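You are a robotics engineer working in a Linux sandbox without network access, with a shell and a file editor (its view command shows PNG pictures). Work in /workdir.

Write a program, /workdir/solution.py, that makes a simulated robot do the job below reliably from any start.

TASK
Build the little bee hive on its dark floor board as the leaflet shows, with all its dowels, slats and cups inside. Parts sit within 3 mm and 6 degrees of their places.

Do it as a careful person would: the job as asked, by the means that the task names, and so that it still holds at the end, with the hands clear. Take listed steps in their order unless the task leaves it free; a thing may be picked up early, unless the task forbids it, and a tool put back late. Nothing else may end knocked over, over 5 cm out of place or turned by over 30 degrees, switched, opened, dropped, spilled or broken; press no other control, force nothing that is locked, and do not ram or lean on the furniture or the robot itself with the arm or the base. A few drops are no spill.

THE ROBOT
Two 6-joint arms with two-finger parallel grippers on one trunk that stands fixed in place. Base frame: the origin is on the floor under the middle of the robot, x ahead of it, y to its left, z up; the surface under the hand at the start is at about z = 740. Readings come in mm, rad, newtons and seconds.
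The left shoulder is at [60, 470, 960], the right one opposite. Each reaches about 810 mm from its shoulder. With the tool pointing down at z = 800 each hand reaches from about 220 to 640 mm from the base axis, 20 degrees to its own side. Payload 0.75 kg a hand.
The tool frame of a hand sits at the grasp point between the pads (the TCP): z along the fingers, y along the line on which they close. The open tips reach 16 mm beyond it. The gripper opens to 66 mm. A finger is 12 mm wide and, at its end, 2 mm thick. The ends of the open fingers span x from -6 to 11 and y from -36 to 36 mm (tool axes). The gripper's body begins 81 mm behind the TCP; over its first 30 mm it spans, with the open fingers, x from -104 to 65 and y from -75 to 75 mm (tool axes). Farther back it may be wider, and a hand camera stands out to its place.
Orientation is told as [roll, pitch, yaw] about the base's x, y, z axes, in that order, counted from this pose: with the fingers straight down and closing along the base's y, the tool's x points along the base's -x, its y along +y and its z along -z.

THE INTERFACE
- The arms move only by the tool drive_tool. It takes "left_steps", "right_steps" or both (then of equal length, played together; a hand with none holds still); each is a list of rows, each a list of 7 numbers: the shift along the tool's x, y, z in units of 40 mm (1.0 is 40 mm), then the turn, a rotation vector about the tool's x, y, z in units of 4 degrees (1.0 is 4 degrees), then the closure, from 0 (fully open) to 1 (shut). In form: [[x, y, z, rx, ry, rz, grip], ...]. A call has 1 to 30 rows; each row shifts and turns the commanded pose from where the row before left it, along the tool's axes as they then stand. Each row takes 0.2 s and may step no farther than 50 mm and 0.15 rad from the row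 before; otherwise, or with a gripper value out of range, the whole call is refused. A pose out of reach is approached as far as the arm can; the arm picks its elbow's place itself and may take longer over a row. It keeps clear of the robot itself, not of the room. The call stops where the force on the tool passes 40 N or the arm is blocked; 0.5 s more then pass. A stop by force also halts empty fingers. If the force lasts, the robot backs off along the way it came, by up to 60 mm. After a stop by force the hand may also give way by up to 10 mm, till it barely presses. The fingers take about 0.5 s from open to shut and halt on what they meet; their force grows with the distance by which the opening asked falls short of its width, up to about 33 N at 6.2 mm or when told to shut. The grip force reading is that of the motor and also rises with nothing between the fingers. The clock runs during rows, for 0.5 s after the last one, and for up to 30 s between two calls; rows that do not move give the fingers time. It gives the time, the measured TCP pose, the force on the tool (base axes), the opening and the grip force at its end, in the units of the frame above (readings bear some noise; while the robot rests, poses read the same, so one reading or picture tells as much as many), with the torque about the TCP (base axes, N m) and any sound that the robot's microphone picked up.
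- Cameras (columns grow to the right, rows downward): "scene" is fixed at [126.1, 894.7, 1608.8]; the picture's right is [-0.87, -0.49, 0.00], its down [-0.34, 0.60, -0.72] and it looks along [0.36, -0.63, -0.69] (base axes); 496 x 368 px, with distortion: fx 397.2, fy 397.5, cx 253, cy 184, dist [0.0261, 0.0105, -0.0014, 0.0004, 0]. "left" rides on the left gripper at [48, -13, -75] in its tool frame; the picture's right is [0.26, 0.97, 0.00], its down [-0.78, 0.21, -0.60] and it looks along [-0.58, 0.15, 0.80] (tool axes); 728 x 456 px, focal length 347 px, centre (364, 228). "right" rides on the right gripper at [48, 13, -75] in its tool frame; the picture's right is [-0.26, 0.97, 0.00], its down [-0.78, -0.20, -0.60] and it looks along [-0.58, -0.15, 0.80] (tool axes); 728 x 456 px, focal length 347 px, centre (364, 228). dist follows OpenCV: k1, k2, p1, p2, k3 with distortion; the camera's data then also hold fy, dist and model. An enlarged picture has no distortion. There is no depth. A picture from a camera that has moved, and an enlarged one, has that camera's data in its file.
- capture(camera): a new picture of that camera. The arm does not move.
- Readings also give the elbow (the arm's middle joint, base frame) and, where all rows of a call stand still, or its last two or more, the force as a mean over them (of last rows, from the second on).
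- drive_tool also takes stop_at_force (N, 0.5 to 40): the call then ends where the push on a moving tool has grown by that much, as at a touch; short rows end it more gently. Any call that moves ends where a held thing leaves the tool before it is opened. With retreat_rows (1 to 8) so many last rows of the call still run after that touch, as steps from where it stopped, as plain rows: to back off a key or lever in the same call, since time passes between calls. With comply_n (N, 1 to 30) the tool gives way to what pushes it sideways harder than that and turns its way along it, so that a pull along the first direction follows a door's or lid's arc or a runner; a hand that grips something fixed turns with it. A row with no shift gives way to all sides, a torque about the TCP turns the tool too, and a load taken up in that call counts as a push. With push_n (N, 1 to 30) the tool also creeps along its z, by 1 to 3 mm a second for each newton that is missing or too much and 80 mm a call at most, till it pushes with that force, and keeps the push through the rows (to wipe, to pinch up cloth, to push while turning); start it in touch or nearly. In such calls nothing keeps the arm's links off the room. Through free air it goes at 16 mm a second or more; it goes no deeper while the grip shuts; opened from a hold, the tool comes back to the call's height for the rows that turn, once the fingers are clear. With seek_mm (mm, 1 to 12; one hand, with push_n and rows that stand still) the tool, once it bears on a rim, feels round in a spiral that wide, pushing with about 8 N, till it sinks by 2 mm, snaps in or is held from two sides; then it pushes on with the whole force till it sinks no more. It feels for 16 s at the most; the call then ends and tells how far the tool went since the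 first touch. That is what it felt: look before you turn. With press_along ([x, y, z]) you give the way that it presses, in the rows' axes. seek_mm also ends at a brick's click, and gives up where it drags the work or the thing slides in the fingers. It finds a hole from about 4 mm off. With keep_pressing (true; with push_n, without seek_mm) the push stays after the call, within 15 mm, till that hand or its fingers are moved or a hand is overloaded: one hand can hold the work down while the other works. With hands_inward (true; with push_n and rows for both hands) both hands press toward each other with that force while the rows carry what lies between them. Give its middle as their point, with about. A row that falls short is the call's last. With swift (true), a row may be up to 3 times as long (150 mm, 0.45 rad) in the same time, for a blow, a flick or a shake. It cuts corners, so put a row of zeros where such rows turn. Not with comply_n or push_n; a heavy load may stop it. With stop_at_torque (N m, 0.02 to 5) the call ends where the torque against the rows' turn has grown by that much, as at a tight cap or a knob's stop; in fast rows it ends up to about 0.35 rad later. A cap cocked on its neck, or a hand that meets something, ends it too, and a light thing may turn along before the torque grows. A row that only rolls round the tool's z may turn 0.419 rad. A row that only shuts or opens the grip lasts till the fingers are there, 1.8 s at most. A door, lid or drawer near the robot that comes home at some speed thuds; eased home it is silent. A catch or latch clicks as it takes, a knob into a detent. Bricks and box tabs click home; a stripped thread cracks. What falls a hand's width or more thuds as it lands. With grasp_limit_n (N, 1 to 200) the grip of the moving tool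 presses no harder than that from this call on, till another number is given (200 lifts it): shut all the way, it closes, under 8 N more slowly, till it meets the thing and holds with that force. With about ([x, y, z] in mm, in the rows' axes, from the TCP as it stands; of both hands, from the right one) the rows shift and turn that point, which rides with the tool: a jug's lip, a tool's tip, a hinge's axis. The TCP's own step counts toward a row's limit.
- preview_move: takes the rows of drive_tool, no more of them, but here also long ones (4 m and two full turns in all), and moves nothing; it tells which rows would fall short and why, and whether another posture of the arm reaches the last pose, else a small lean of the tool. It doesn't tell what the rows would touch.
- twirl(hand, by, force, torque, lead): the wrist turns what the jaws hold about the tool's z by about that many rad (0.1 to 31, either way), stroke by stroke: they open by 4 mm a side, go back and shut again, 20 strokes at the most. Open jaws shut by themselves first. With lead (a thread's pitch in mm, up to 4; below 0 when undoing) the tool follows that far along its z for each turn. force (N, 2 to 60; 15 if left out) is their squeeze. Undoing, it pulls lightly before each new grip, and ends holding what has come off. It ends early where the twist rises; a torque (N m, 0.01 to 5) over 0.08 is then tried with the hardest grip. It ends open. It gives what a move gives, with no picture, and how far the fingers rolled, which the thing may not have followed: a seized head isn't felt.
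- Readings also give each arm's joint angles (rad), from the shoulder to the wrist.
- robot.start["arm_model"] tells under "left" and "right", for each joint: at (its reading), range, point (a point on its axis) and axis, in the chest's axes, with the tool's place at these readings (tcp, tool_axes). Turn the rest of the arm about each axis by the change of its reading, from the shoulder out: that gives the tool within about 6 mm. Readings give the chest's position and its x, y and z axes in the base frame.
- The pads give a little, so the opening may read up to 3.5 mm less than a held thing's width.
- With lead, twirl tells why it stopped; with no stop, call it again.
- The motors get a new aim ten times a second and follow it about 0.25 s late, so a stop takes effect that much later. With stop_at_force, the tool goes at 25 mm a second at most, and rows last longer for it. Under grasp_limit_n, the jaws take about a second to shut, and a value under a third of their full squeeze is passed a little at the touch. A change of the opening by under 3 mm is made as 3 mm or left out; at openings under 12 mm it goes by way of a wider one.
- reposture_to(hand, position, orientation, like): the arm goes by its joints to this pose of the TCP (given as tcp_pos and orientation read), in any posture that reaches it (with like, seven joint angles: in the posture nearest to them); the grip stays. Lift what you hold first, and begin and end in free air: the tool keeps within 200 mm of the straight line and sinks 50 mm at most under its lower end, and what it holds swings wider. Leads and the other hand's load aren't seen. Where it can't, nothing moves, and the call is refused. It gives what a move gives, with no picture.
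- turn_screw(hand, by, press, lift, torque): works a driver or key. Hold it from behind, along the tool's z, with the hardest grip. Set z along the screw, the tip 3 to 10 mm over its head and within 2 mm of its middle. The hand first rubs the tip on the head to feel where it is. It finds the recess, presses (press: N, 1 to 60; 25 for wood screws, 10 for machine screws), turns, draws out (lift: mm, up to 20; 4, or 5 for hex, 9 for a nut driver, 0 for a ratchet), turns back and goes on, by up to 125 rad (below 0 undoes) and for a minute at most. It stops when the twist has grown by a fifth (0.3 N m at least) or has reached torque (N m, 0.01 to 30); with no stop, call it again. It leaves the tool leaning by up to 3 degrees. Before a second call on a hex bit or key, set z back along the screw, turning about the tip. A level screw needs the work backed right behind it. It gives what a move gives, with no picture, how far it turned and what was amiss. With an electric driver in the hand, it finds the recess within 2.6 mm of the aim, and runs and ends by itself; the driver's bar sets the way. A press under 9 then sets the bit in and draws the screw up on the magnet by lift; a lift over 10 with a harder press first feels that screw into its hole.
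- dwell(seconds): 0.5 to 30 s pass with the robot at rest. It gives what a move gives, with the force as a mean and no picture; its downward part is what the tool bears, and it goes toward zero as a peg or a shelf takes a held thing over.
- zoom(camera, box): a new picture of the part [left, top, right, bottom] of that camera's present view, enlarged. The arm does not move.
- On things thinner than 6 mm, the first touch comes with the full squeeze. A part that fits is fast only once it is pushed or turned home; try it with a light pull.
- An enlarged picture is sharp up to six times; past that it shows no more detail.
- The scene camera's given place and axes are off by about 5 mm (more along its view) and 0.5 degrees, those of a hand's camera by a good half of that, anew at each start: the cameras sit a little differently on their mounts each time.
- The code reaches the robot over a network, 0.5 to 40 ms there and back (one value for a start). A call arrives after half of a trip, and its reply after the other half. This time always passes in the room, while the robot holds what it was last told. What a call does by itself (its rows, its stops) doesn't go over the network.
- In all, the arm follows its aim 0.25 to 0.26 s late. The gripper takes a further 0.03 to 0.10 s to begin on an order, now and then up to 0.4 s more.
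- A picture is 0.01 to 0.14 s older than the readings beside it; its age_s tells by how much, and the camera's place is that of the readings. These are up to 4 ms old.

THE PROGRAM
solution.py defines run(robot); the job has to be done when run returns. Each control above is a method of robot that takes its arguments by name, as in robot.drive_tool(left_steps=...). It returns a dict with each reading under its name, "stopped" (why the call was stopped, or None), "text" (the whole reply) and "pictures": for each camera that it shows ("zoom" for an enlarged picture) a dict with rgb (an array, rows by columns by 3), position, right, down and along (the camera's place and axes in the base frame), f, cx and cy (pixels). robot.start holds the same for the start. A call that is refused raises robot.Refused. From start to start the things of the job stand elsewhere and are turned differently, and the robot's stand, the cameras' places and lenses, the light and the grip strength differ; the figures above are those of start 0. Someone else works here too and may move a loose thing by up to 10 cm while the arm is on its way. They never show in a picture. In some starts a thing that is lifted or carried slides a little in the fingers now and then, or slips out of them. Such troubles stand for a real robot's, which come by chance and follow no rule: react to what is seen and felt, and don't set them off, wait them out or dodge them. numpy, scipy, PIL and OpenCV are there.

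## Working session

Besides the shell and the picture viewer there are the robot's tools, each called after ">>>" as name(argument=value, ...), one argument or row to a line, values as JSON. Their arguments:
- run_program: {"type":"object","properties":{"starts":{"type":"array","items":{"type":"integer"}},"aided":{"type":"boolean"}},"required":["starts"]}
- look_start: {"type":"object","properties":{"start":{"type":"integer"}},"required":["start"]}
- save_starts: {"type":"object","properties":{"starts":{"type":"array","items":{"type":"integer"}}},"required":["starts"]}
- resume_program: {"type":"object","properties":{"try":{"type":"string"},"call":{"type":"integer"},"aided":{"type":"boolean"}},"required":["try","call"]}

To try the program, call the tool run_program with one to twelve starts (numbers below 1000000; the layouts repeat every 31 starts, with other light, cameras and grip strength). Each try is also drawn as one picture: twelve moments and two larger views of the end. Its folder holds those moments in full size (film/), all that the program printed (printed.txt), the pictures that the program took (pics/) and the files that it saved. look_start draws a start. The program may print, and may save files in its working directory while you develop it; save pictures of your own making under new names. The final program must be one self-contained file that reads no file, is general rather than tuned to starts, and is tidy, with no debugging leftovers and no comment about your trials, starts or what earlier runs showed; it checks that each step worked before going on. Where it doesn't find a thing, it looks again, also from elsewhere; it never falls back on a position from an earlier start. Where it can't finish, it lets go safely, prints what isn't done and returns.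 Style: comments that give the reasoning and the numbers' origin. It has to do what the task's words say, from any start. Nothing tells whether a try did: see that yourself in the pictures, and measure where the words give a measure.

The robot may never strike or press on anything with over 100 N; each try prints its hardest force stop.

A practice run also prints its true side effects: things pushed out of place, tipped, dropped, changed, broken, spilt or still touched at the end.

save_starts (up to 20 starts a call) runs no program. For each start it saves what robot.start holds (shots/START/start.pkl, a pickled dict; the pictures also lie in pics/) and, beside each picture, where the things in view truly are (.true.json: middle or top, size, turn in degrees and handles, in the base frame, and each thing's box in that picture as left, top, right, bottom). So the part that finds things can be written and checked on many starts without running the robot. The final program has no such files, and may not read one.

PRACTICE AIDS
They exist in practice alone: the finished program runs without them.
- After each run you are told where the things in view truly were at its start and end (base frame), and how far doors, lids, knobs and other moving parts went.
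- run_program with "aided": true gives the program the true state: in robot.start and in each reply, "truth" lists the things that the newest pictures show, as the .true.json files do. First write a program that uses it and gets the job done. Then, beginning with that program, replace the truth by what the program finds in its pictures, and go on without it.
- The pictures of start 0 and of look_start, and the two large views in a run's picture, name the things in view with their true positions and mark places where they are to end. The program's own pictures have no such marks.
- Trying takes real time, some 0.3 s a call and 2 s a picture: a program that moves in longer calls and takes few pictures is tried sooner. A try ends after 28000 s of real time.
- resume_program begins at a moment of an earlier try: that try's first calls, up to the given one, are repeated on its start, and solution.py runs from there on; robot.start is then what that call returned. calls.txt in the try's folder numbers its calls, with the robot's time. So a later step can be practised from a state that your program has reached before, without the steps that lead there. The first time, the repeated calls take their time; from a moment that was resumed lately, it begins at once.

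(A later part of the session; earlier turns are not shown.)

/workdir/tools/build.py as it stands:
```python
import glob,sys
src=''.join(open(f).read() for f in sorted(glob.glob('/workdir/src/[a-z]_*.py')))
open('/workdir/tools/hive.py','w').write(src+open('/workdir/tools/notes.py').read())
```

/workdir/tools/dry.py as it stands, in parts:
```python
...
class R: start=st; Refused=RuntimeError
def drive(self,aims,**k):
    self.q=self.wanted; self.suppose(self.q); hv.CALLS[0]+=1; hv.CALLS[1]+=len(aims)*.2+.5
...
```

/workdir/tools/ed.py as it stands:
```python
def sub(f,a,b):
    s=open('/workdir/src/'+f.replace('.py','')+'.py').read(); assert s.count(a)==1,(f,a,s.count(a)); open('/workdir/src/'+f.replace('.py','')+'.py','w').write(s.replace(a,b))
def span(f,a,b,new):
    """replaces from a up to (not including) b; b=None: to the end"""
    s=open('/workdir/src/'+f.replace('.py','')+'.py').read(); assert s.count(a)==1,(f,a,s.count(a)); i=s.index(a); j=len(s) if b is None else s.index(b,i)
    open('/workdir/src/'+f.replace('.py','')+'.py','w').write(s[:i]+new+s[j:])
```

```bash
cd /workdir && ls && wc -l src/*.py old/src036/*.py && cat /tmp/e4.py
```

```text
final.py
old
pics
runs
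shots
solution.py
src
start0
tools
view
   116 src/a_base.py
    90 src/b_belief.py
   275 src/c_shapes.py
   218 src/d_vision.py
    88 src/e_hunt.py
   338 src/f_arm.py
   153 src/g_bench.py
   259 src/h_plan.py
   293 src/i_skills.py
   381 src/j_job.py
   116 old/src036/a_base.py
    90 old/src036/b_belief.py
   254 old/src036/c_shapes.py
   218 old/src036/d_vision.py
    88 old/src036/e_hunt.py
   337 old/src036/f_arm.py
   153 old/src036/g_bench.py
   259 old/src036/h_plan.py
   292 old/src036/i_skills.py
   381 old/src036/j_job.py
  4399 total
import sys; sys.path.insert(0,'/workdir/tools')
from ed import *
# --- slow easing and rising
sub('f_arm','''    def drive(self, aims):
        """Sends the motors through these joint angles, one to a row (0.2 s)."""
''','''    def drive(self, aims, stride):
        """Sends the motors through these joint angles, one to a row (0.2 s) of stride mm at most."""
''')
sub('f_arm','int(max(norm(step[:3]) / 48, norm(step[3:]) / 0.145)) + 1      # a row\'s limits','int(max(norm(step[:3]) / stride, norm(step[3:]) / 0.145)) + 1      # a row may turn 0.15 rad')
sub('f_arm','def follow(self, path, push=0, onward=False):','def follow(self, path, push=0, onward=False, stride=48):')
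sub('f_arm','        self.drive(aims)\n','        self.drive(aims, stride)\n')
sub('f_arm','def fly(self, path, onward=False):','def fly(self, path, onward=False, stride=48):')
sub('f_arm','self.follow(path, onward=onward)','self.follow(path, 0, onward, stride)')
sub('f_arm','''    def go(self, T, pace=15):
        self.fly(self.line(self.tool.T, T, pace))
''','''    def go(self, T, pace=15):
        """Goes straight to T.  The aims get no big jump, which would set a stretched arm swinging."""
        self.fly(self.line(self.tool.T, T, pace), stride=1.3 * pace)
''')
sub('f_arm','''        self.held, self.load, self.grip, self.lag, self.open_view = None, 0.0, 0.0, Lag(hand), None
''','''        self.held, self.how, self.grip, self.lag, self.open_view = None, None, 0.0, Lag(hand), None
''')
sub('f_arm','self.load * GRAVITY - push','self.how.kg * GRAVITY - push')
sub('i_skills','''        """Eases the arm where it stands, so that it doesn't spring when the fingers open."""
        arm.held, arm.way = None, 0 * arm.way
        arm.follow([arm.q])
''','''        """Eases the arm where it stands, so that it doesn't spring when the fingers open.  It does so
        slowly and keeps 1.5 N on, or the part could be jerked out of its place."""
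        arm.held, arm.way = None, 0 * arm.way
        arm.follow([arm.q], -1.5 * UP, stride=4)
''')
sub('i_skills','self.release(arm, HANDLING[arm.held.kind].opening)','self.release(arm, arm.how.opening)')
# --- shapes
sub('c_shapes','''        self.cloud = np.zeros((0, 3))       # points all over the underside
''','''        self.cloud = np.zeros((0, 3))       # points all over the underside, and the top corners
        self.stances = [np.eye(4)]          # the ways in which it can rest on the level 0
''')
sub('c_shapes','''    def paint(self, name''','''    @property
    def middle(self):
        return (self.cloud.min(0) + self.cloud.max(0)) / 2

    def topples(self, *angles):
        """It may also lie turned by these angles (degrees) about its y."""
        for T in turn(1, rad(angles)):
            self.stances.append(shift(*-apply(T, self.middle)[:2], -apply(T, self.cloud)[:, 2].min()) @ T)

    def paint(self, name''')
sub('c_shapes','grid(x0, x1, y0, y1, z0, z0, 12)])','grid(x0, x1, y0, y1, z0, z0, 12), self.pieces[-1][1::2]])')
sub('c_shapes','np.vstack([self.cloud, ring(r, z0, 8)])','np.vstack([self.cloud, ring(r, z0, 8), ring(r, z1, 8)])')
sub('c_shapes','''    lid.clarity = bung.clarity''','''    for shape, angles in ((dowel, [90]), (cup, [90, 180]), (bung, [90, 72, 180]), (plate, [90, -41, -119])):
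        shape.topples(*angles)              # the odd angles: propped on the bung's stem or the plate's tube
    lid.clarity = bung.clarity''')
sub('c_shapes','''        self.lost = False               # isn't where it is believed to be
''','''        self.lost = False               # isn't where it is believed to be

    @property
    def toppled(self):
        return len(self.shape.stances) > 1 and lean_of(self.T) > 0.4

    @property
    def centre(self):
        """A frame in its middle, with the base's axes."""
        return pose(p=apply(self.T, self.shape.middle))
''')
# --- finding
sub('d_vision','''            level = upright(*best[:3, 3], yaw_of(best))
''','''            level = upright(*apply(best, shape.middle), yaw_of(best))
''')
sub('d_vision','(np.abs(apply(inv(best), T[:, :3, 3])[:, :2]) > 0.3 * size + 12)','(np.abs(apply(inv(level) @ T, [shape.middle])[:, 0, :2]) > 0.3 * size + 12)')
span('g_bench','    def evidence(','    def align(','''    def evidence(self, part, views):
        """Fits the part in the four views that show most of it.  Gives the share of its edges that was
        found, and the number of points found less those missed: of its marks, and of all."""
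        counts = np.array([self.expected(part, view, 10 * (part.kind == "slat")) for view in views])
        found, expected, marks = 0.0, 0, 0.0
        for k in np.argsort(-counts)[:4]:
            if counts[k] >= max(10, 0.15 * counts.max()):
                fit = Fit(views[k], [part], self.parts, 6000)
                (share, n), (mark_share, mark_n) = fit.quality(), fit.quality(marks=True)
                found, expected, marks = found + share * n, expected + n, marks + (2 * mark_share - 1) * mark_n
                if share > (0.7 if part.shape.big else 0.55):
                    fit.accept()
        return found / max(expected, 15), marks, 2 * found - expected

    def confirm(self, kind, poses, views, sigma, former, fallen):
        """Takes up a part near the one of these poses that the edges bear out best, if they do.  In doubt
        it stands, and is turned as it was before."""
        before, best = self.belief.save(), None
        for T in poses:
            self.belief.restore(before)
            part = Part(self.belief, kind, None, T, spread(0, 0))
            self.belief.loosen(part, sigma, part.centre)
            share, merit, balance = self.evidence(part, views)
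            if fallen and len(part.shape.stances) > 1:
                merit += balance - 8 * part.toppled
            elif former is not None:
                merit += 20 * part.T[:3, 0] @ former[:3, 0]
            note("confirm", kind, T[:3, 3].round(), part.T[:3, 3].round(), "lean %.0f yaw %.0f" % tuple(np.degrees([lean_of(part.T), yaw_of(part.T)])), round(share, 2), round(merit))
            if share > (0.6 if fallen or former is not None else 0.5) and (best is None or merit > best[0]):
                best = merit, part, self.belief.save()
        self.belief.restore(best[2] if best else before)
        if best:
            self.parts.append(best[1])
            return best[1]

    def hunt(self, kind, views, wanted, level=None, former=None, fallen=False):
        """Looks in these views for so many more parts of a kind; gives those that it found.  One that
        has fallen may have toppled, lie on other things, or lean on those up to 30 mm high."""
        relief, shape, found = self.relief(), SHAPES[kind], []

        def allowed(T):
            reach = np.minimum(*(norm(T[:, :2, 3] - shoulder(hand)[:2, 3], axis=1) for hand in SIDE))
            free = np.abs(relief.headroom(T, shape.cloud, 0) + 14) < 18 if fallen else (
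                relief.height(T[:, :3, 3], 5) < T[:, 2, 3] + 2)
            return (reach < 900) & (T[:, 0, 3] > 150) & free

        level = level or TABLE + REST_H * (kind == "slat" and not fallen)
        stances = shift(z=level) @ np.array(shape.stances if fallen else [np.eye(4)])
        palettes = [Palette(view, self.parts, self.rng) for view in views]
        aligned, least = views[0].arm.aligned, 0.25
        if kind == "rest":      # it has the table's colour, but lies under the three slats
            slats = np.array([slat.T for slat in self.all("slat")])
            guesses = [(1, upright(*slats[:, :2, 3].mean(0), TABLE, yaw_of(slats[0])))] if len(slats) == 3 else []
        elif aligned:
            guesses = candidates(shape, stances, palettes, allowed, 2 * wanted + 2, self.rng)
            least += 0.04 * len(views)
        else:                   # as yet the views don't agree with one another: each makes its own guess
            guesses = [guess for p in palettes for guess in candidates(shape, stances, [p], allowed, 1, self.rng)]
            guesses = sorted(guesses, key=lambda guess: -guess[0])[:4]
        off = 2 + np.ptp(shape.cloud[:, :2], axis=0).mean() / 20 + 15 * (not aligned)
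        for score, T in guesses:
            if len(found) < wanted and (kind == "rest" or score > least and allowed(T[None])[0]):
                note("score", round(score, 1))
                poses = T @ LOOK_ALIKE.get(kind, QUARTERS[:1])
                sigma = spread([off, off, 0.1], [0.1, 0.1, 2 if kind == "rest" else 6])
                uneven = fallen and relief.height(apply(T, shape.cloud), int(off)).max() > TABLE
                if len(stances) > 1:        # colours tell where a small part is, but not how it lies
                    spots = upright(*apply(T, shape.middle)[:2], 0, rad(np.arange(0, 360, 30)))
                    poses = [spot @ stance for stance in stances
                             for spot in (spots[:1] if shape.barrels and abs(stance[2, 2]) > 0.9 else spots)]
                    sigma = spread([5, 5, 3], 10) if uneven else spread([5, 5, 0.2], [0.3, 0.3, 10])
                elif uneven:
                    poses, sigma = relief.settle(T, shape) @ inv(T) @ poses, spread([off, off, 3], [2.5, 2.5, 6])
                if part := self.confirm(kind, poses, views, sigma, former, fallen):
                    found.append(part)
                    relief = self.relief()
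        return found

''')
sub('g_bench','''            self.hunt(kind, views, count)
''','''            self.hunt(kind, views, count)
            if self.area is not None and kind in self.missing():        # the work has begun
                self.hunt(kind, views, self.missing()[kind], fallen=True)
''')
sub('g_bench','''        self.robot, self.belief, self.parts = robot, Belief(), []
''','''        self.robot, self.belief, self.parts, self.area = robot, Belief(), [], None
''')
sub('g_bench','''                self.belief.loosen(part, spread([0.7, 0.7, 0], [0, 0, 0.3]))
''','''                self.belief.loosen(part, spread([0.7, 0.7, 0], [0, 0, 0.3]), part.centre)
''')
sub('g_bench','''    def expected(self''','''    def lay(self, part, T):
        """Takes a part to rest at T, to within about 2 mm at its ends; less in height if it stands on
        the table."""
        yaw, up = 160 / np.ptp(part.shape.points, axis=0).max(), 0.8 if T[2, 3] > TABLE + 2 else 0.15
        self.belief.put(part, None, T, spread(0, 0))
        self.belief.loosen(part, spread([2, 2, 1.5 * up], [yaw * up, yaw * up, yaw]), part.centre)

    def expected(self''')
sub('i_skills','self.hunt(sign.kind, views, 1, [shift(z=z)], former, not part.built)','self.hunt(sign.kind, views, 1, z, former, not part.built)')
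span('i_skills','''            T = found[0] @ inv(former) @ part.T''','''            part.lost = False
            note("FOUND"''','''            self.lay(part, found[0] @ inv(former) @ part.T)
''')
sub('i_skills','np.degrees(lean_of(T)))','np.degrees(lean_of(part.T)))')
sub('i_skills','former[:3, 3] + offset, 330','apply(former, sign.shape.middle) + offset, 330')
sub('i_skills','arm, how = leg.arm, HANDLING[part.kind]','arm, how = leg.arm, leg.how')
sub('i_skills','''        part.lost = seen.get(part, (0,))[0] < 0.55 and not self.refit(view, part, spread([4, 4, 0.3], [0.3, 0.3, 4]))
''','''        part.lost = seen.get(part, (0,))[0] < 0.55 and not self.refit(
            view, part, spread([4, 4, 0.3], [0.3, 0.3, 4]), part.centre)
''')
sub('i_skills','arm.held, arm.load = part, HANDLING[part.kind].kg','arm.held, arm.how = part, leg.how')
sub('i_skills','"""Stands the held part on the table."""','"""Puts the held part on the table."""')
sub('i_skills','''        self.belief.put(part, None, on_table(part.T), spread([1.5, 1.5, 0.2], [0.1, 0.1, 1]))''','''        self.lay(part, moved(end, between(end, part.T) * [1, 1, 0, 0, 0, 1]))''')
# --- planning
sub('h_plan','''def walls(at''','''class Righting:
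    """How a toppled part is taken: across its y, at the height z on its axis, from any side round about
    and as deeply as the table allows.  The tool can tilt by 40 degrees one way and by 50 the other
    before it meets the table, so a leg can turn the part by a quarter."""

    turns, kg = np.eye(4)[None], 0.0

    def __init__(self, width, z, insets, alike):
        self.width, self.opening, self.fingers, self.alike = width, width + 14, finger_cloud(width + 14), alike
        heading, tilt, inset = np.array(list(itertools.product((0, np.pi), rad(range(0, 360, 10)), insets))).T
        self.grasps = pose(pointing(heading, tilt), z * UP) @ shift(-TIP_X, 0, inset - TIP_Z)
        self.costs = (max(insets) - inset) / 2


def walls(at''')
sub('h_plan','''RELAY_COST = 4.0
''','''SPINS = HANDLING["dowel"].turns
RIGHTING = dict(dowel=Righting(10, 15, (4, 1.5), np.vstack([SPINS, SPINS @ shift(z=30) @ turn(0, np.pi)])),
                cup=Righting(28, 14, (7,), SPINS), bung=Righting(24, 21, (6,), SPINS),
                plate=Righting(40, 25, (5, 1.5, -1.5), SPINS[:1]))
RELAY_COST = 4.0
''')
sub('h_plan','''    near = norm(T[:, :3, 3] - HAND * T[:, :3, 2] - arm.base.T[:3, 3], axis=1) < 610
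''','''    near = (norm(T[:, :3, 3] - HAND * T[:, :3, 2] - arm.base.T[:3, 3], axis=1) < 610) & (T[:, 2, 2] < -0.3)
''')
sub('h_plan','''    cost = np.where(room > 0.02, 3 * np.maximum(1 - room / 0.35, 0) ** 2, np.inf)
''','''    cost = np.where(room > 0.02, 3 * np.maximum(1 - room / 0.35, 0) ** 2, np.inf)
    cost += 30 * T[:, 2, 1] ** 2        # the fingers should close level
''')
sub('h_plan','''    of the turns that look the same.  Where there is no choice of pose, tight holds are dared."""

    def __init__(self, arms, how, poses, relief, lift=30, holds=True):''','''    of the turns that look the same."""

    def __init__(self, arms, how, poses, relief, lift=30, holds=True, daring=False):''')
sub('h_plan','relief, lift, len(poses) == 1)','relief, lift, daring)')
sub('h_plan','start = Stances(arms, how, part.T[None], relief)','start = Stances(arms, how, part.T[None], relief, daring=True)')
sub('h_plan','end = Stances(arms, how, goal[None], relief, lift)','end = Stances(arms, how, goal[None], relief, lift, daring=True)')
sub('h_plan','''    def __init__(self, arm, grasp, end, final, cost):
        self.arm, self.grasp, self.end, self.final, self.cost = arm, grasp, end, final, cost
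''','''    def __init__(self, arm, how, grasp, end, final, cost):
        self.arm, self.how, self.grasp, self.end, self.final, self.cost = arm, how, grasp, end, final, cost
''')
sub('h_plan','''    return Leg(arms[arm], spin @ how.grasps[grasp], there @ inv(spin), via[hold] < 0, cost)
''','''    return Leg(arms[arm], how, spin @ how.grasps[grasp], there @ inv(spin), via[hold] < 0, cost)


def plan_righting(bench, part, chance):
    """The first leg of the cheapest way to stand a toppled part up, if there is a way, and the one of the
    part's look-alike poses that it starts from.  On the way it may be laid down twice, in any stance."""
    arms, how, relief, rng = list(bench.arms.values()), RIGHTING[part.kind], bench.relief([part]), bench.rng
    start, spots = Stances(arms, how, part.T @ how.alike, relief, daring=True), free_spots(bench, part, relief)[0]
    if np.isfinite(start.cost).any() and len(spots):
        spots = rng.choice(spots, 1500) @ turn(2, rng.uniform(0, 7, 1500)) @ rng.choice(part.shape.stances, 1500)
        extra = np.where(relief.headroom(spots, part.shape.cloud, 15) > -1, 0, np.inf)
        extra += norm(spots[:, :3, 3] - part.T[:3, 3], axis=1) / 200
        costs = Stances(arms, how, spots, relief).cost + extra[:, None]
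        to_go = np.where(lean_of(spots) < 0.1, 0, np.inf)[:, None]
        for _ in range(2):
            to_go = np.minimum(to_go, RELAY_COST + (costs + (costs + to_go).min(0)).min(1, keepdims=True))
        total = start.cost.min(0) + chance * rng.random(costs.shape[1]) + costs + to_go
        spot, hold = np.unravel_index(total.argmin(), total.shape)
        if np.isfinite(total.min()):
            arm, grasp = divmod(hold, len(how.grasps))
            leg = Leg(arms[arm], how, how.grasps[grasp], spots[spot], False, total.min())
            return leg, start.pose(start.cost[:, hold].argmin(), hold)
''')
# --- the job
sub('j_job','''        part, how, relief = arm.held, HANDLING[arm.held.kind], self.relief([arm.held])
        spots, tight = (x[:100000 // len(how.turns)] for x in free_spots(self, part, relief))
        spots, tight = (spots[:, None] @ how.turns).reshape(-1, 4, 4), np.repeat(tight, len(how.turns))
''','''        part, how, turns, relief = arm.held, arm.how, HANDLING[arm.held.kind].turns, self.relief([arm.held])
        spots, tight = (x[:100000 // len(turns)] for x in free_spots(self, part, relief))
        spots, tight = (spots[:, None] @ turns).reshape(-1, 4, 4), np.repeat(tight, len(turns))
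''')
sub('j_job','arm.gap < HANDLING[arm.held.kind].width - 4:','arm.gap < arm.how.width - 4:')
sub('j_job','''    def put_in(self''','''    def stand_up(self, chance):
        """Does one leg toward standing a toppled part up; tells whether there was one to do.  A part that
        no hand can get at has to wait: the things round it may yet be taken away."""
        for part in self.parts:
            if part.toppled and (plan := plan_righting(self, part, chance)):
                leg, T = plan
                note("LEG", part.kind, leg.arm.hand, "Righting", "cost %.0f lean %.0f > %.0f" % (leg.cost, *np.degrees([lean_of(T), lean_of(leg.end)])), "tilts", -np.degrees(np.arcsin([(T @ leg.grasp)[2, 0], (leg.end @ leg.grasp)[2, 0]])), T[:3, 3], leg.end[:3, 3])
                self.lay(part, T)
                self.pick(part, leg)
                self.set_down(leg.arm, leg.end)
                self.search(part, anew=True)
                return True
        return False

    def put_in(self''')
sub('j_job','''            if part not in self.parts:
                part = self.choose(kind, goal, lift)
''','''            if part not in self.parts or part.toppled:
                part = self.choose(kind, goal, lift)
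            if self.stand_up(setbacks):
                return False
''')
sub('j_job','self.persist(move, 14)','self.persist(move, 18)')
span('j_job','    def check(self):','    def run(self):','''    def check(self):
        """Looks at the part after letting go, in doubt from other sides too; tells whether it sits.  A picture
        tells little along its rays, so it is the height that counts: the rim guides the rest.  Each view
        has its say by the number of edge points that fit the seated part better than one astray."""
        part, worker, views, support = self.part, self.worker, [], 0
        size = np.ptp(part.shape.points, axis=0)
        play = spread([0.8, 0.8, 0.3], [0.15, 0.15, 0.5] if size.max() > 100 else 1.5)
        self.local, self.spin = self.local @ inv(self.spin), np.eye(4)      # it looks the same without that turn
        for k in range(3):
            self.belief.put(part, self.parent, self.local, spread(0, 0))
            arm = worker.go_to_see([part], apply(part.T, (0, 0, size[2] / 2)), max(150, 1.5 * size.max()), views)
            views.append(worker.look(arm, [part])[0])
            before, count = self.belief.save(), worker.expected(part, views[-1])
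            free = worker.refit(views[-1], part, spread([1.5, 1.5, 3 + self.seat.let_go / 2], 3))
            fitting_note(self, "as left %.2f" % free)
            astray, left = self.height() > 2.5 or norm(self.now()[:2, 3]) > 4.5, self.belief.save()
            self.belief.restore(before)
            seated = worker.refit(views[-1], part, play)
            support += count * (max(seated, free * (not astray), 0.3) - max(free * astray - 0.03, 0.55))
            fitting_note(self, "as seated %.2f support %.0f" % (seated, support))
            sits = support > (0 if k else 4)
            if not (sits and seated):
                self.belief.restore(left)
            if sits or k and support < -20:
                break
        part.lost = not (sits or free)
        return sits

''')
```

```bash
cd /workdir && cp old/src036/*.py src/ && sed -i "s/sub('d_vision'/sub('e_hunt'/" /tmp/e4.py && python3 /tmp/e4.py; sed -i 's/load=arm.load if/load=arm.how.kg if/' tools/notes.py; sed -i 's/def drive(self,aims,\*\*k)/def drive(self,aims,*a,**k)/; s/lambda a,path,onward=False:/lambda a,path,onward=False,stride=0:/' tools/dry.py; python3 tools/build.py; python3 tools/final.py; cat src/a_base.py src/b_belief.py src/c_shapes.py
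```

```text
2253 lines
"""Builds the little bee hive in the order of its leaflet.

The arms are soft and their readings are some degrees off, so everything is done by sight.  Every
picture is matched with the edges of the known parts; that corrects one joint estimate of the
arms' errors, the cameras' mounts and the parts' places.  A planner picks the hand and the grasp
for each part, and hands it on by way of the table where one grasp can't do both ends.

Units are mm, rad and N.  A pose is a 4 x 4 matrix, in the base frame unless said otherwise.
"""
import itertools
import time

import cv2
import numpy as np
from scipy.optimize import linprog
from scipy.spatial import ConvexHull
from scipy.spatial.transform import Rotation

cv2.setNumThreads(1)
inv, norm, rad = np.linalg.inv, np.linalg.norm, np.radians

TABLE = 740.0                       # height of the table, from the task
UP = np.array([0.0, 0.0, 1.0])
GRAVITY = -9.81 * UP
SIDE = {"left": -1, "right": 1}     # the left arm is the mirror image of the right one


class Trouble(Exception):
    """A step didn't work; the text says how."""


class Impasse(Trouble):
    """Trouble that another try won't mend."""


# ---------------------------------------------------------------------------------------------
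# Poses.  A twist is six numbers: a shift and a rotation vector.
# ---------------------------------------------------------------------------------------------

def rot(axis, angle):
    """Rotation about the x, y or z axis (0, 1, 2); the angle may be an array."""
    angle = np.asarray(angle, float)
    i, j = (axis + 1) % 3, (axis + 2) % 3
    R = np.zeros(angle.shape + (3, 3))
    R[..., axis, axis] = 1
    R[..., i, i] = R[..., j, j] = np.cos(angle)
    R[..., j, i] = np.sin(angle)
    R[..., i, j] = -R[..., j, i]
    return R


def pose(R=np.eye(3), p=(0, 0, 0)):
    R, p = np.asarray(R, float), np.asarray(p, float)
    T = np.zeros(np.broadcast_shapes(R.shape[:-2], p.shape[:-1]) + (4, 4))
    T[..., :3, :3], T[..., :3, 3], T[..., 3, 3] = R, p, 1
    return T


def shift(x=0.0, y=0.0, z=0.0):
    return pose(p=np.stack(np.broadcast_arrays(x, y, z), -1))


def turn(axis, angle):
    return pose(rot(axis, angle))


def upright(x, y, z, yaw=0.0):
    return shift(x, y, z) @ turn(2, yaw)


def yaw_of(T):
    return np.arctan2(T[..., 1, 0] - T[..., 0, 1], T[..., 0, 0] + T[..., 1, 1])


def on_table(T):
    return upright(*T[:2, 3], TABLE, yaw_of(T))


def lean_of(T):
    return np.arccos(np.clip(T[..., 2, 2], -1, 1))


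def apply(T, points):
    return np.asarray(points, float) @ np.swapaxes(T[..., :3, :3], -1, -2) + (
        T[:3, 3] if T.ndim == 2 else T[..., None, :3, 3])


def twist(x):
    x = np.asarray(x, float)
    return pose(cv2.Rodrigues(x[3:].copy())[0], x[:3])


def between(A, B):
    """The shift and the rotation vector, in base axes, that take pose A to pose B."""
    return np.r_[B[:3, 3] - A[:3, 3], Rotation.from_matrix(B[:3, :3] @ A[:3, :3].T).as_rotvec()]


def untwist(T):
    return between(np.eye(4), T)


def moved(T, x):
    """T shifted, and turned about its own origin, by the twist x in base axes."""
    return pose(twist(x)[:3, :3] @ T[:3, :3], T[:3, 3] + x[:3])


def adjoint(T):
    """Takes a small twist in the frame T to the same motion in the frame that T is given in."""
    R = T[:3, :3]
    return np.block([[R, np.cross(T[:3, 3], R, axis=0)], [np.zeros((3, 3)), R]])


def spread(shift_mm, turn_deg):
    """Six standard deviations; each argument is one number or one for each of x, y, z."""
    return np.r_[np.broadcast_to(shift_mm, 3), rad(np.broadcast_to(turn_deg, 3))].astype(float)


# ---------------------------------------------------------------------------------------------
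# What is known: a tree of frames whose errors share one covariance (a Kalman filter)
# ---------------------------------------------------------------------------------------------

class Belief:
    def __init__(self):
        self.frames, self.P = [], np.zeros((0, 0))

    def add(self, frame, sigma):
        n = len(self.P)
        self.frames.append(frame)
        self.P = np.pad(self.P, (0, 6))
        self.P[n:, n:] = np.diag(sigma ** 2)
        return slice(n, n + 6)

    def save(self):
        return self.P.copy(), [(frame, frame.parent, frame.local) for frame in self.frames]

    def restore(self, saved):
        self.P, self.frames = saved[0].copy(), [entry[0] for entry in saved[1]]
        for frame, parent, local in saved[1]:
            frame.parent, frame.local = parent, local

    def correct(self, step, gained):
        for frame in self.frames:
            frame.local = frame.stepped(step)
        self.P = self.P - gained
        self.P = (self.P + self.P.T) / 2

    def jacobian(self, frame, reference, about):
        """How the errors move the frame against the reference, as a twist in the frame about."""
        J = frame.jacobian() - (reference.jacobian() if reference else 0)
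        return adjoint(inv(about)) @ J

    def loosen(self, frame, sigma, about=None):
        """Allows that the frame has moved by so much (in the frame about, else its own)."""
        L = np.diag(sigma) if about is None else adjoint(inv(frame.T) @ about) * sigma
        self.P[frame.index, frame.index] += L @ L.T

    def fade(self, frame, keep, sigma):
        """Keeps only a share of what is known of a frame that is sigma off its parent."""
        frame.local = twist(keep * untwist(frame.local))
        self.P[frame.index] *= keep
        self.P[:, frame.index] *= keep
        self.loosen(frame, sigma * np.sqrt(1 - keep ** 2))

    def attach(self, frame, parent):
        """From now on the frame rides with this parent (None: the room)."""
        T = frame.T
        J = self.jacobian(frame, parent, T)
        self.P[frame.index] = J @ self.P
        self.P[:, frame.index] = self.P @ J.T
        frame.parent, frame.local = parent, inv(parent.T) @ T if parent else T

    def put(self, frame, parent, local, sigma):
        """Forgets where the frame was and takes it to be at local on the parent."""
        self.fade(frame, 0, sigma)
        frame.parent, frame.local = parent, local


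class Frame:
    """A pose on its parent; its error is a twist in its own axes."""

    def __init__(self, belief, parent, local, sigma):
        self.belief, self.parent, self.local = belief, parent, local
        self.index = belief.add(self, sigma)

    @property
    def T(self):
        return self.pose()

    def stepped(self, step):
        return self.local if step is None else self.local @ twist(step[self.index])

    def on_parent(self, step):
        return self.stepped(step)

    def pose(self, step=None):
        """The pose, if the errors of all frames were as in step."""
        return self.parent.pose(step) @ self.on_parent(step) if self.parent else self.on_parent(step)

    def own_jacobian(self):
        return adjoint(self.T)

    def jacobian(self):
        J = self.parent.jacobian() if self.parent else np.zeros((6, len(self.belief.P)))
        J[:, self.index] = self.own_jacobian()
        return J


# ---------------------------------------------------------------------------------------------
# The parts.  Each part's frame is as it sits in the finished hive: the origin is under its
# middle, x points to the back, z up.  Sizes were measured in enlarged pictures.
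# ---------------------------------------------------------------------------------------------

# Colours as log(red / green), log(blue / green) and log brightness, each less that of the grey
# table: the mean and the spread that they show in pictures.
PAINTS = dict(
    wood=((0.26, -0.30, 0.0), (0.07, 0.06, 0.35)), dark=((0.28, -0.20, -0.18), (0.06, 0.07, 0.35)),
    pale=((0.12, -0.24, 0.15), (0.06, 0.07, 0.35)), bamboo=((0.0, -0.37, 0.2), (0.08, 0.12, 0.35)),
    blue=((-0.5, 0.47, -0.4), (0.2, 0.17, 0.6)), yellow=((0.15, -1.05, -0.25), (0.1, 0.35, 0.6)),
    white=((-0.02, 0.04, 0.1), (0.06, 0.06, 0.4)), green=((-0.57, -0.34, -0.25), (0.15, 0.15, 0.6)),
    red=((0.9, -0.11, -0.55), (0.22, 0.15, 0.6)), orange=((0.5, -0.9, -0.55), (0.15, 0.33, 0.7)),
    brown=((0.33, -0.11, -0.5), (0.07, 0.07, 0.35)), paper=((-0.02, 0.04, 0.45), (0.06, 0.06, 0.2)))


def grid(x0, x1, y0, y1, z0, z1, pitch):
    """Points that fill a block, a face or a line, at most pitch apart."""
    axes = [np.linspace(a, b, int(np.ceil(abs(b - a) / pitch)) + 1) for a, b in ((x0, x1), (y0, y1), (z0, z1))]
    return np.stack(np.meshgrid(*axes), -1).reshape(-1, 3)


def square(x, y, z, pitch):
    """Points on the level outline of a rectangle that reaches x and y from the middle."""
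    return np.vstack([grid(*sides, z, z, pitch) for k in (-1, 1)
                      for sides in ((-x, x, k * y, k * y), (k * x, k * x, -y, y))])


def ring(r, z, count):
    a = np.arange(count) * 2 * np.pi / count
    return np.c_[r * np.cos(a), r * np.sin(a), z + 0 * a]


class Shape:
    """A part's sharp edges (as points 1 mm apart), its colours and its bulk (blocks and barrels)."""

    def __init__(self):
        self.points, self.tangents = np.zeros((0, 3)), np.zeros((0, 3))
        self.marks = np.zeros(0, bool)      # edges that tell the part's front, or where it ends
        self.small = np.zeros(0, bool)      # holes, notches and the like
        self.blocks, self.barrels = np.zeros((0, 2, 3)), []
        self.pieces = []                    # the corners of each block and barrel
        self.cloud = np.zeros((0, 3))       # points all over the underside, and the top corners
        self.stances = [np.eye(4)]          # the ways in which it can rest on the level 0
        self.skin = []                      # paint, points, their normal or None, weight
        self.clarity = 1.0                  # how much of its edges shows, against the other parts'

    @property
    def big(self):
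        return len(self.points) > 800

    @property
    def middle(self):
        return (self.cloud.min(0) + self.cloud.max(0)) / 2

    def topples(self, *angles):
        """It may also lie turned by these angles (degrees) about its y."""
        for T in turn(1, rad(angles)):
            self.stances.append(shift(*-apply(T, self.middle)[:2], -apply(T, self.cloud)[:, 2].min()) @ T)

    def paint(self, name, points, normal=None, weight=1.0):
        """Points of this colour; with a weight below 0, points beside the part that aren't."""
        self.skin.append((name, points, normal, weight))
        return self

    def add(self, points, tangents, mark):
        self.points = np.vstack([self.points, points])
        self.tangents = np.vstack([self.tangents, np.broadcast_to(tangents, points.shape)])
        self.marks = np.r_[self.marks, np.full(len(points), mark)]
        self.small = np.r_[self.small, np.full(len(points), len(points) < 50)]
        return self

    def line(self, a, b, mark=False):
        a, b = np.array(a, float), np.array(b, float)
        length = norm(b - a)
        along = np.arange(1.0, length - 0.9)            # corners are rounded: leave them out
        return self.add(a + along[:, None] * (b - a) / length, (b - a) / length, mark)

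    def outline(self, corners, mark=False):
        for a, b in zip(corners, corners[1:] + corners[:1]):
            self.line(a, b, mark)
        return self

    def rect(self, x0, x1, y0, y1, z, mark=False):
        return self.outline([(x0, y0, z), (x1, y0, z), (x1, y1, z), (x0, y1, z)], mark)

    def circle(self, centre, r, mark=False, axis=2):
        out = np.roll(ring(1, 0, max(int(2 * np.pi * r), 48)), axis - 2, axis=1)
        return self.add(centre + r * out, np.cross(np.eye(3)[axis], out), mark)

    def wires(self, x0, x1, y0, y1, z0, z1, mark=False):
        for x, y in itertools.product((x0, x1), (y0, y1)):
            self.line((x, y, z0), (x, y, z1), mark)
        return self.rect(x0, x1, y0, y1, z0, mark).rect(x0, x1, y0, y1, z1, mark)

    def bulk(self, x0, x1, y0, y1, z0, z1):
        self.blocks = np.concatenate([self.blocks, [np.sort([(x0, y0, z0), (x1, y1, z1)], 0)]])
        self.pieces.append(grid(x0, x1, y0, y1, z0, z1, 1000))
        self.cloud = np.vstack([self.cloud, grid(x0, x1, y0, y1, z0, z0, 12), self.pieces[-1][1::2]])
        return self

    def block(self, *sides, mark=False):
        return self.bulk(*sides).wires(*sides, mark=mark)

    def barrel(self, r, z0, z1):
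        self.barrels.append((r, z0, z1))
        self.pieces.append(np.vstack([ring(r, z0, 12), ring(r, z1, 12)]))
        self.cloud = np.vstack([self.cloud, ring(r, z0, 8), ring(r, z1, 8)])
        return self

    def edges(self, eye):
        """Points and tangents of all edges, with the outlines of round things as seen from eye."""
        points, tangents = [self.points], [self.tangents]
        for r, z0, z1 in self.barrels:
            z = np.arange(z0 + 0.5, z1, 0.7)
            half = np.arccos(min(r / max(norm(eye[:2]), 1e-6), 1))
            for a in np.arctan2(eye[1], eye[0]) + np.array([-half, half]):
                points.append(np.c_[r * np.cos(a) + 0 * z, r * np.sin(a) + 0 * z, z])
                tangents.append(np.tile(UP, (len(z), 1)))
        extra = (0, sum(map(len, points[1:])))
        return (np.vstack(points), np.vstack(tangents), np.pad(self.marks, extra),
                np.pad(self.small, extra, constant_values=True))

    def hides(self, points, eye, slack=0.35):
        """Which points have this shape between them and the eye (all in the shape's frame)."""
        ray = eye - points
        ray[np.abs(ray) < 1e-9] = 1e-9
        hidden = np.zeros(len(points), bool)
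        if len(self.blocks):
            sides = self.blocks + np.array([slack, -slack])[:, None]
            t = (sides[:, :, None] - points) / ray
            enter, leave = t.min(1).max(-1), t.max(1).min(-1)
            hidden |= (np.maximum(enter, 0) < np.minimum(leave, 1)).any(0)
        for r, z0, z1 in self.barrels:
            t = np.clip((np.array([[z0 + slack], [z1 - slack]]) - points[:, 2]) / ray[:, 2], 0, 1)
            nearest = -(points[:, :2] * ray[:, :2]).sum(1) / (ray[:, :2] ** 2).sum(1)
            nearest = np.clip(nearest, t.min(0), t.max(0))
            hidden |= (t[0] != t[1]) & (norm(points[:, :2] + nearest[:, None] * ray[:, :2], axis=1) < r - slack)
        return hidden


FLOOR_H, NEST_H, BROOD_H, HONEY_H = 30.0, 60.0, 50.0, 45.0
HOLES, HOLE_R = [(-45, 70), (-45, -70)], 5.4        # for the dowels, alike on all three levels
NOTCHES = (36, 0, -36)                              # for the slats, in the nest box
CUP_SEATS, HONEY_FLOOR = [(-12, 27), (-12, -27)], 12.0
LID_PLUG, LID_TOP = 6.0, 22.0


def box_shape(height, colour, notches=()):
    """A frame, 160 mm square, of 20 mm walls."""
    s = Shape().wires(-80, 80, -80, 80, 0, height)
    s.paint("wood", square(73, 73, height, 18)).paint("wood", square(88, 88, height, 22), weight=-0.6)
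    for k in (-1, 1):
        s.bulk(60 * k, 80 * k, -80, 80, 0, height).bulk(-80, 80, 60 * k, 80 * k, 0, height)
        s.paint(colour, grid(80 * k, 80 * k, -66, 66, 12, height - 12, 40), (k, 0, 0), 0.5)
        s.paint(colour, grid(-66, 66, 80 * k, 80 * k, 12, height - 12, 40), (0, k, 0), 0.5)
    wall = [(60, 60)]
    for y in notches:
        wall += [(60, y + 6.5), (70.7, y + 6.5), (70.7, y - 6.5), (60, y - 6.5)]
    wall.append((60, -60))
    return s.outline([(k * x, k * y, height) for k in (1, -1) for x, y in wall])


def make_shapes():
    floor = Shape().block(-110, 95, -100, 100, 0, FLOOR_H)
    nest = box_shape(NEST_H, "blue", NOTCHES).rect(-60, 60, -60, 60, 0).circle((-80, 0, 21.6), 4.5, True, axis=0)
    brood = box_shape(BROOD_H, "yellow").rect(-60, 60, -60, 60, 0)
    for shape, top in ((floor, FLOOR_H), (nest, NEST_H), (brood, BROOD_H)):
        for x, y in HOLES:
            shape.circle((x, y, top), HOLE_R, mark=True)
    honey = box_shape(HONEY_H, "white").bulk(-60, 60, -60, 60, 0, HONEY_FLOOR)
    honey.rect(42.5, 52, -45, 45, HONEY_FLOOR, mark=True)
    for x, y in CUP_SEATS:
        honey.circle((x, y, HONEY_FLOOR), 15, mark=True)
    lid = Shape().block(-80, 80, -80, 80, LID_PLUG, LID_TOP).bulk(-60, 60, -60, 60, 0, LID_PLUG)
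    lid.circle((0, 0, LID_TOP), 7.5)
    tray = Shape().block(-40, 40, -90, 90, 0, 18).rect(-2.7, 2.7, -74.5, -34.5, 18, mark=True)
    rest = Shape()
    for k in (-1, 1):
        nest.block(-90, -86, k * 13.7, k * 26.3, 0, 30, mark=True).bulk(-86, -80, k * 20.5, k * 26.3, 0, 30)
        lid.block(k * 41.5, k * 58.5, -69.5, 69.5, LID_TOP, 39, mark=True)
        rest.block(k * 40, k * 50, -60, 60, 0, 12)
        for y in (-0.5, 35, 70.5):
            tray.circle((k * 20, y, 18), HOLE_R, mark=True)
    plate = Shape().block(-2.5, 2.5, -20, 20, 0, 50).bulk(-17.5, -2.5, -4, 4, 14, 22)
    plate.circle((-17.5, 0, 18), 5, mark=True, axis=0).circle((-2.5, 0, 18), 5, mark=True, axis=0)
    dowel = Shape().barrel(5, 3, 27).circle((0, 0, 30), 3.3).circle((0, 0, 0), 3.3)
    cup = Shape().barrel(14, 0, 26).circle((0, 0, 0), 14).circle((0, 0, 26), 14).circle((0, 0, 26), 12)
    bung = Shape().barrel(7, 0, 14).barrel(12, 15, 26).circle((0, 0, 0), 7)
    bung.circle((0, 0, 15), 11.8).circle((0, 0, 27), 11.3)
    for shape, angles in ((dowel, [90]), (cup, [90, 180]), (bung, [90, 72, 180]), (plate, [90, -41, -119])):
        shape.topples(*angles)              # the odd angles: propped on the bung's stem or the plate's tube
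    lid.clarity = bung.clarity = 0.85       # both are dark, with rounded edges
    slat = Shape().block(-70, 70, -6, 6, 0, 8)
    slat.marks, rest.marks = np.abs(slat.points[:, 0]) == 70, np.abs(rest.points[:, 1]) == 60
    leaflet = Shape().outline([(0, -212.5, 0), (0, 212.5, 0), (142, 212.5, 265), (142, -212.5, 265)])
    for x in range(0, 142, 8):
        leaflet.bulk(x, 200, -212, 212, x * 1.87, (x + 8) * 1.87)
    for colour, sides in (("green", (14, 32, -160, -122)), ("paper", (3, 3, -205, 205)),
                          ("paper", (136, 136, -205, 40)), ("paper", (10, 130, 208, 208))):
        leaflet.paint(colour, grid(*sides, 0, 0, 14) @ [[1, 0, 1.87], [0, 1, 0], [0, 0, 0]], (-0.88, 0, 0.47))
    for shape, colour, inside, beside in (
            (floor, "dark", grid(-102, 87, -92, 92, 30, 30, 32), square(112, 110, 15, 28) - [7.5, 0, 0]),
            (lid, "green", grid(-72, 72, -72, 72, 22, 22, 25), square(92, 92, 14, 24)),
            (tray, "pale", grid(-33, 33, -83, 83, 18, 18, 24), square(50, 100, 9, 20)),
            (slat, "bamboo", grid(-65, 65, 0, 0, 7, 7, 10), square(80, 15, 4, 20)),
            (plate, "red", grid(0, 0, -15, 15, 6, 44, 10), square(0, 27, 25, 54)),
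            (cup, "orange", np.vstack([ring(10, 10, 6), ring(10, 22, 6)]), ring(28, 13, 8)),
            (bung, "brown", np.vstack([ring(7, 18, 6), ring(7, 26, 6)]), ring(22, 20, 8)),
            (dowel, "pale", grid(0, 0, 0, 0, 5, 27, 4), ring(12, 20, 8))):
        shape.paint(colour, inside).paint(colour, beside, weight=-0.7)
    return dict(floor=floor, nest=nest, brood=brood, honey=honey, lid=lid, plate=plate, dowel=dowel, cup=cup,
                bung=bung, slat=slat, tray=tray, rest=rest, leaflet=leaflet)


SHAPES = make_shapes()


class Part(Frame):
    def __init__(self, belief, kind, parent, local, sigma):
        super().__init__(belief, parent, local, sigma)
        self.kind, self.shape = kind, SHAPES.get(kind)
        self.built = kind == "floor"    # belongs to the hive
        self.lost = False               # isn't where it is believed to be

    @property
    def toppled(self):
        return len(self.shape.stances) > 1 and lean_of(self.T) > 0.4

    @property
    def centre(self):
        """A frame in its middle, with the base's axes."""
        return pose(p=apply(self.T, self.shape.middle))


def pieces_of(parts):
    return [apply(T, piece) for part in parts for T in [part.T] for piece in part.shape.pieces]


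class Relief:
    """How high things stand, as a map with a pixel to the mm.  The hand always comes from above,
    so where it clears this map it also clears all on its way down."""

    CORNER, SIZE = np.array([0, -900]), np.array([1150, 1950])
    STAND = grid(0, 186, -900, 1050, TABLE, 843, 2000)      # the robot's own, as preview_move tells of it

    def __init__(self, pieces):
        self.pieces, self.maps = sorted([self.STAND, *pieces], key=lambda piece: piece[:, 2].max()), {}

    def height(self, points, margin=0):
        """The highest top within margin mm of each point."""
        if margin not in self.maps:
            image = self.maps[margin] = np.full(self.SIZE[::-1], TABLE, np.float32)
            for piece in self.pieces:
                hull = cv2.convexHull(np.round(piece[:, :2] - self.CORNER).astype(np.int32))
                cv2.fillConvexPoly(image, hull, piece[:, 2].max())
                cv2.polylines(image, [hull], True, piece[:, 2].max(), max(2 * margin, 1))
        ij = np.clip(points[..., :2] - self.CORNER + 0.5, 0, self.SIZE - 1).astype(np.int32)
        return self.maps[margin][ij[..., 1], ij[..., 0]]

    def headroom(self, T, cloud, margin):
        """For each pose, how far the cloud is above all that lies within margin mm of it."""
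        room = [(points[..., 2] - self.height(points, margin)).min(-1)
                for k in range(0, len(T), 500) for points in [apply(T[k:k + 500], cloud)]]
        return np.concatenate(room or [[]])

    def settle(self, T, shape):
        """Where a part comes to rest if it falls at T: on the plane that holds its middle lowest."""
        heights = self.height(apply(on_table(T), shape.cloud), 1) - shape.cloud[:, 2]
        plane = np.c_[np.ones(len(heights)), shape.cloud[:, :2]]
        z, dx, dy = linprog([1, 0, 0], -plane, -heights, bounds=[(TABLE, None), (-0.5, 0.5), (-0.5, 0.5)]).x
        return upright(*T[:2, 3], z, yaw_of(T)) @ twist([0, 0, 0, np.arctan(dy), -np.arctan(dx), 0])
```

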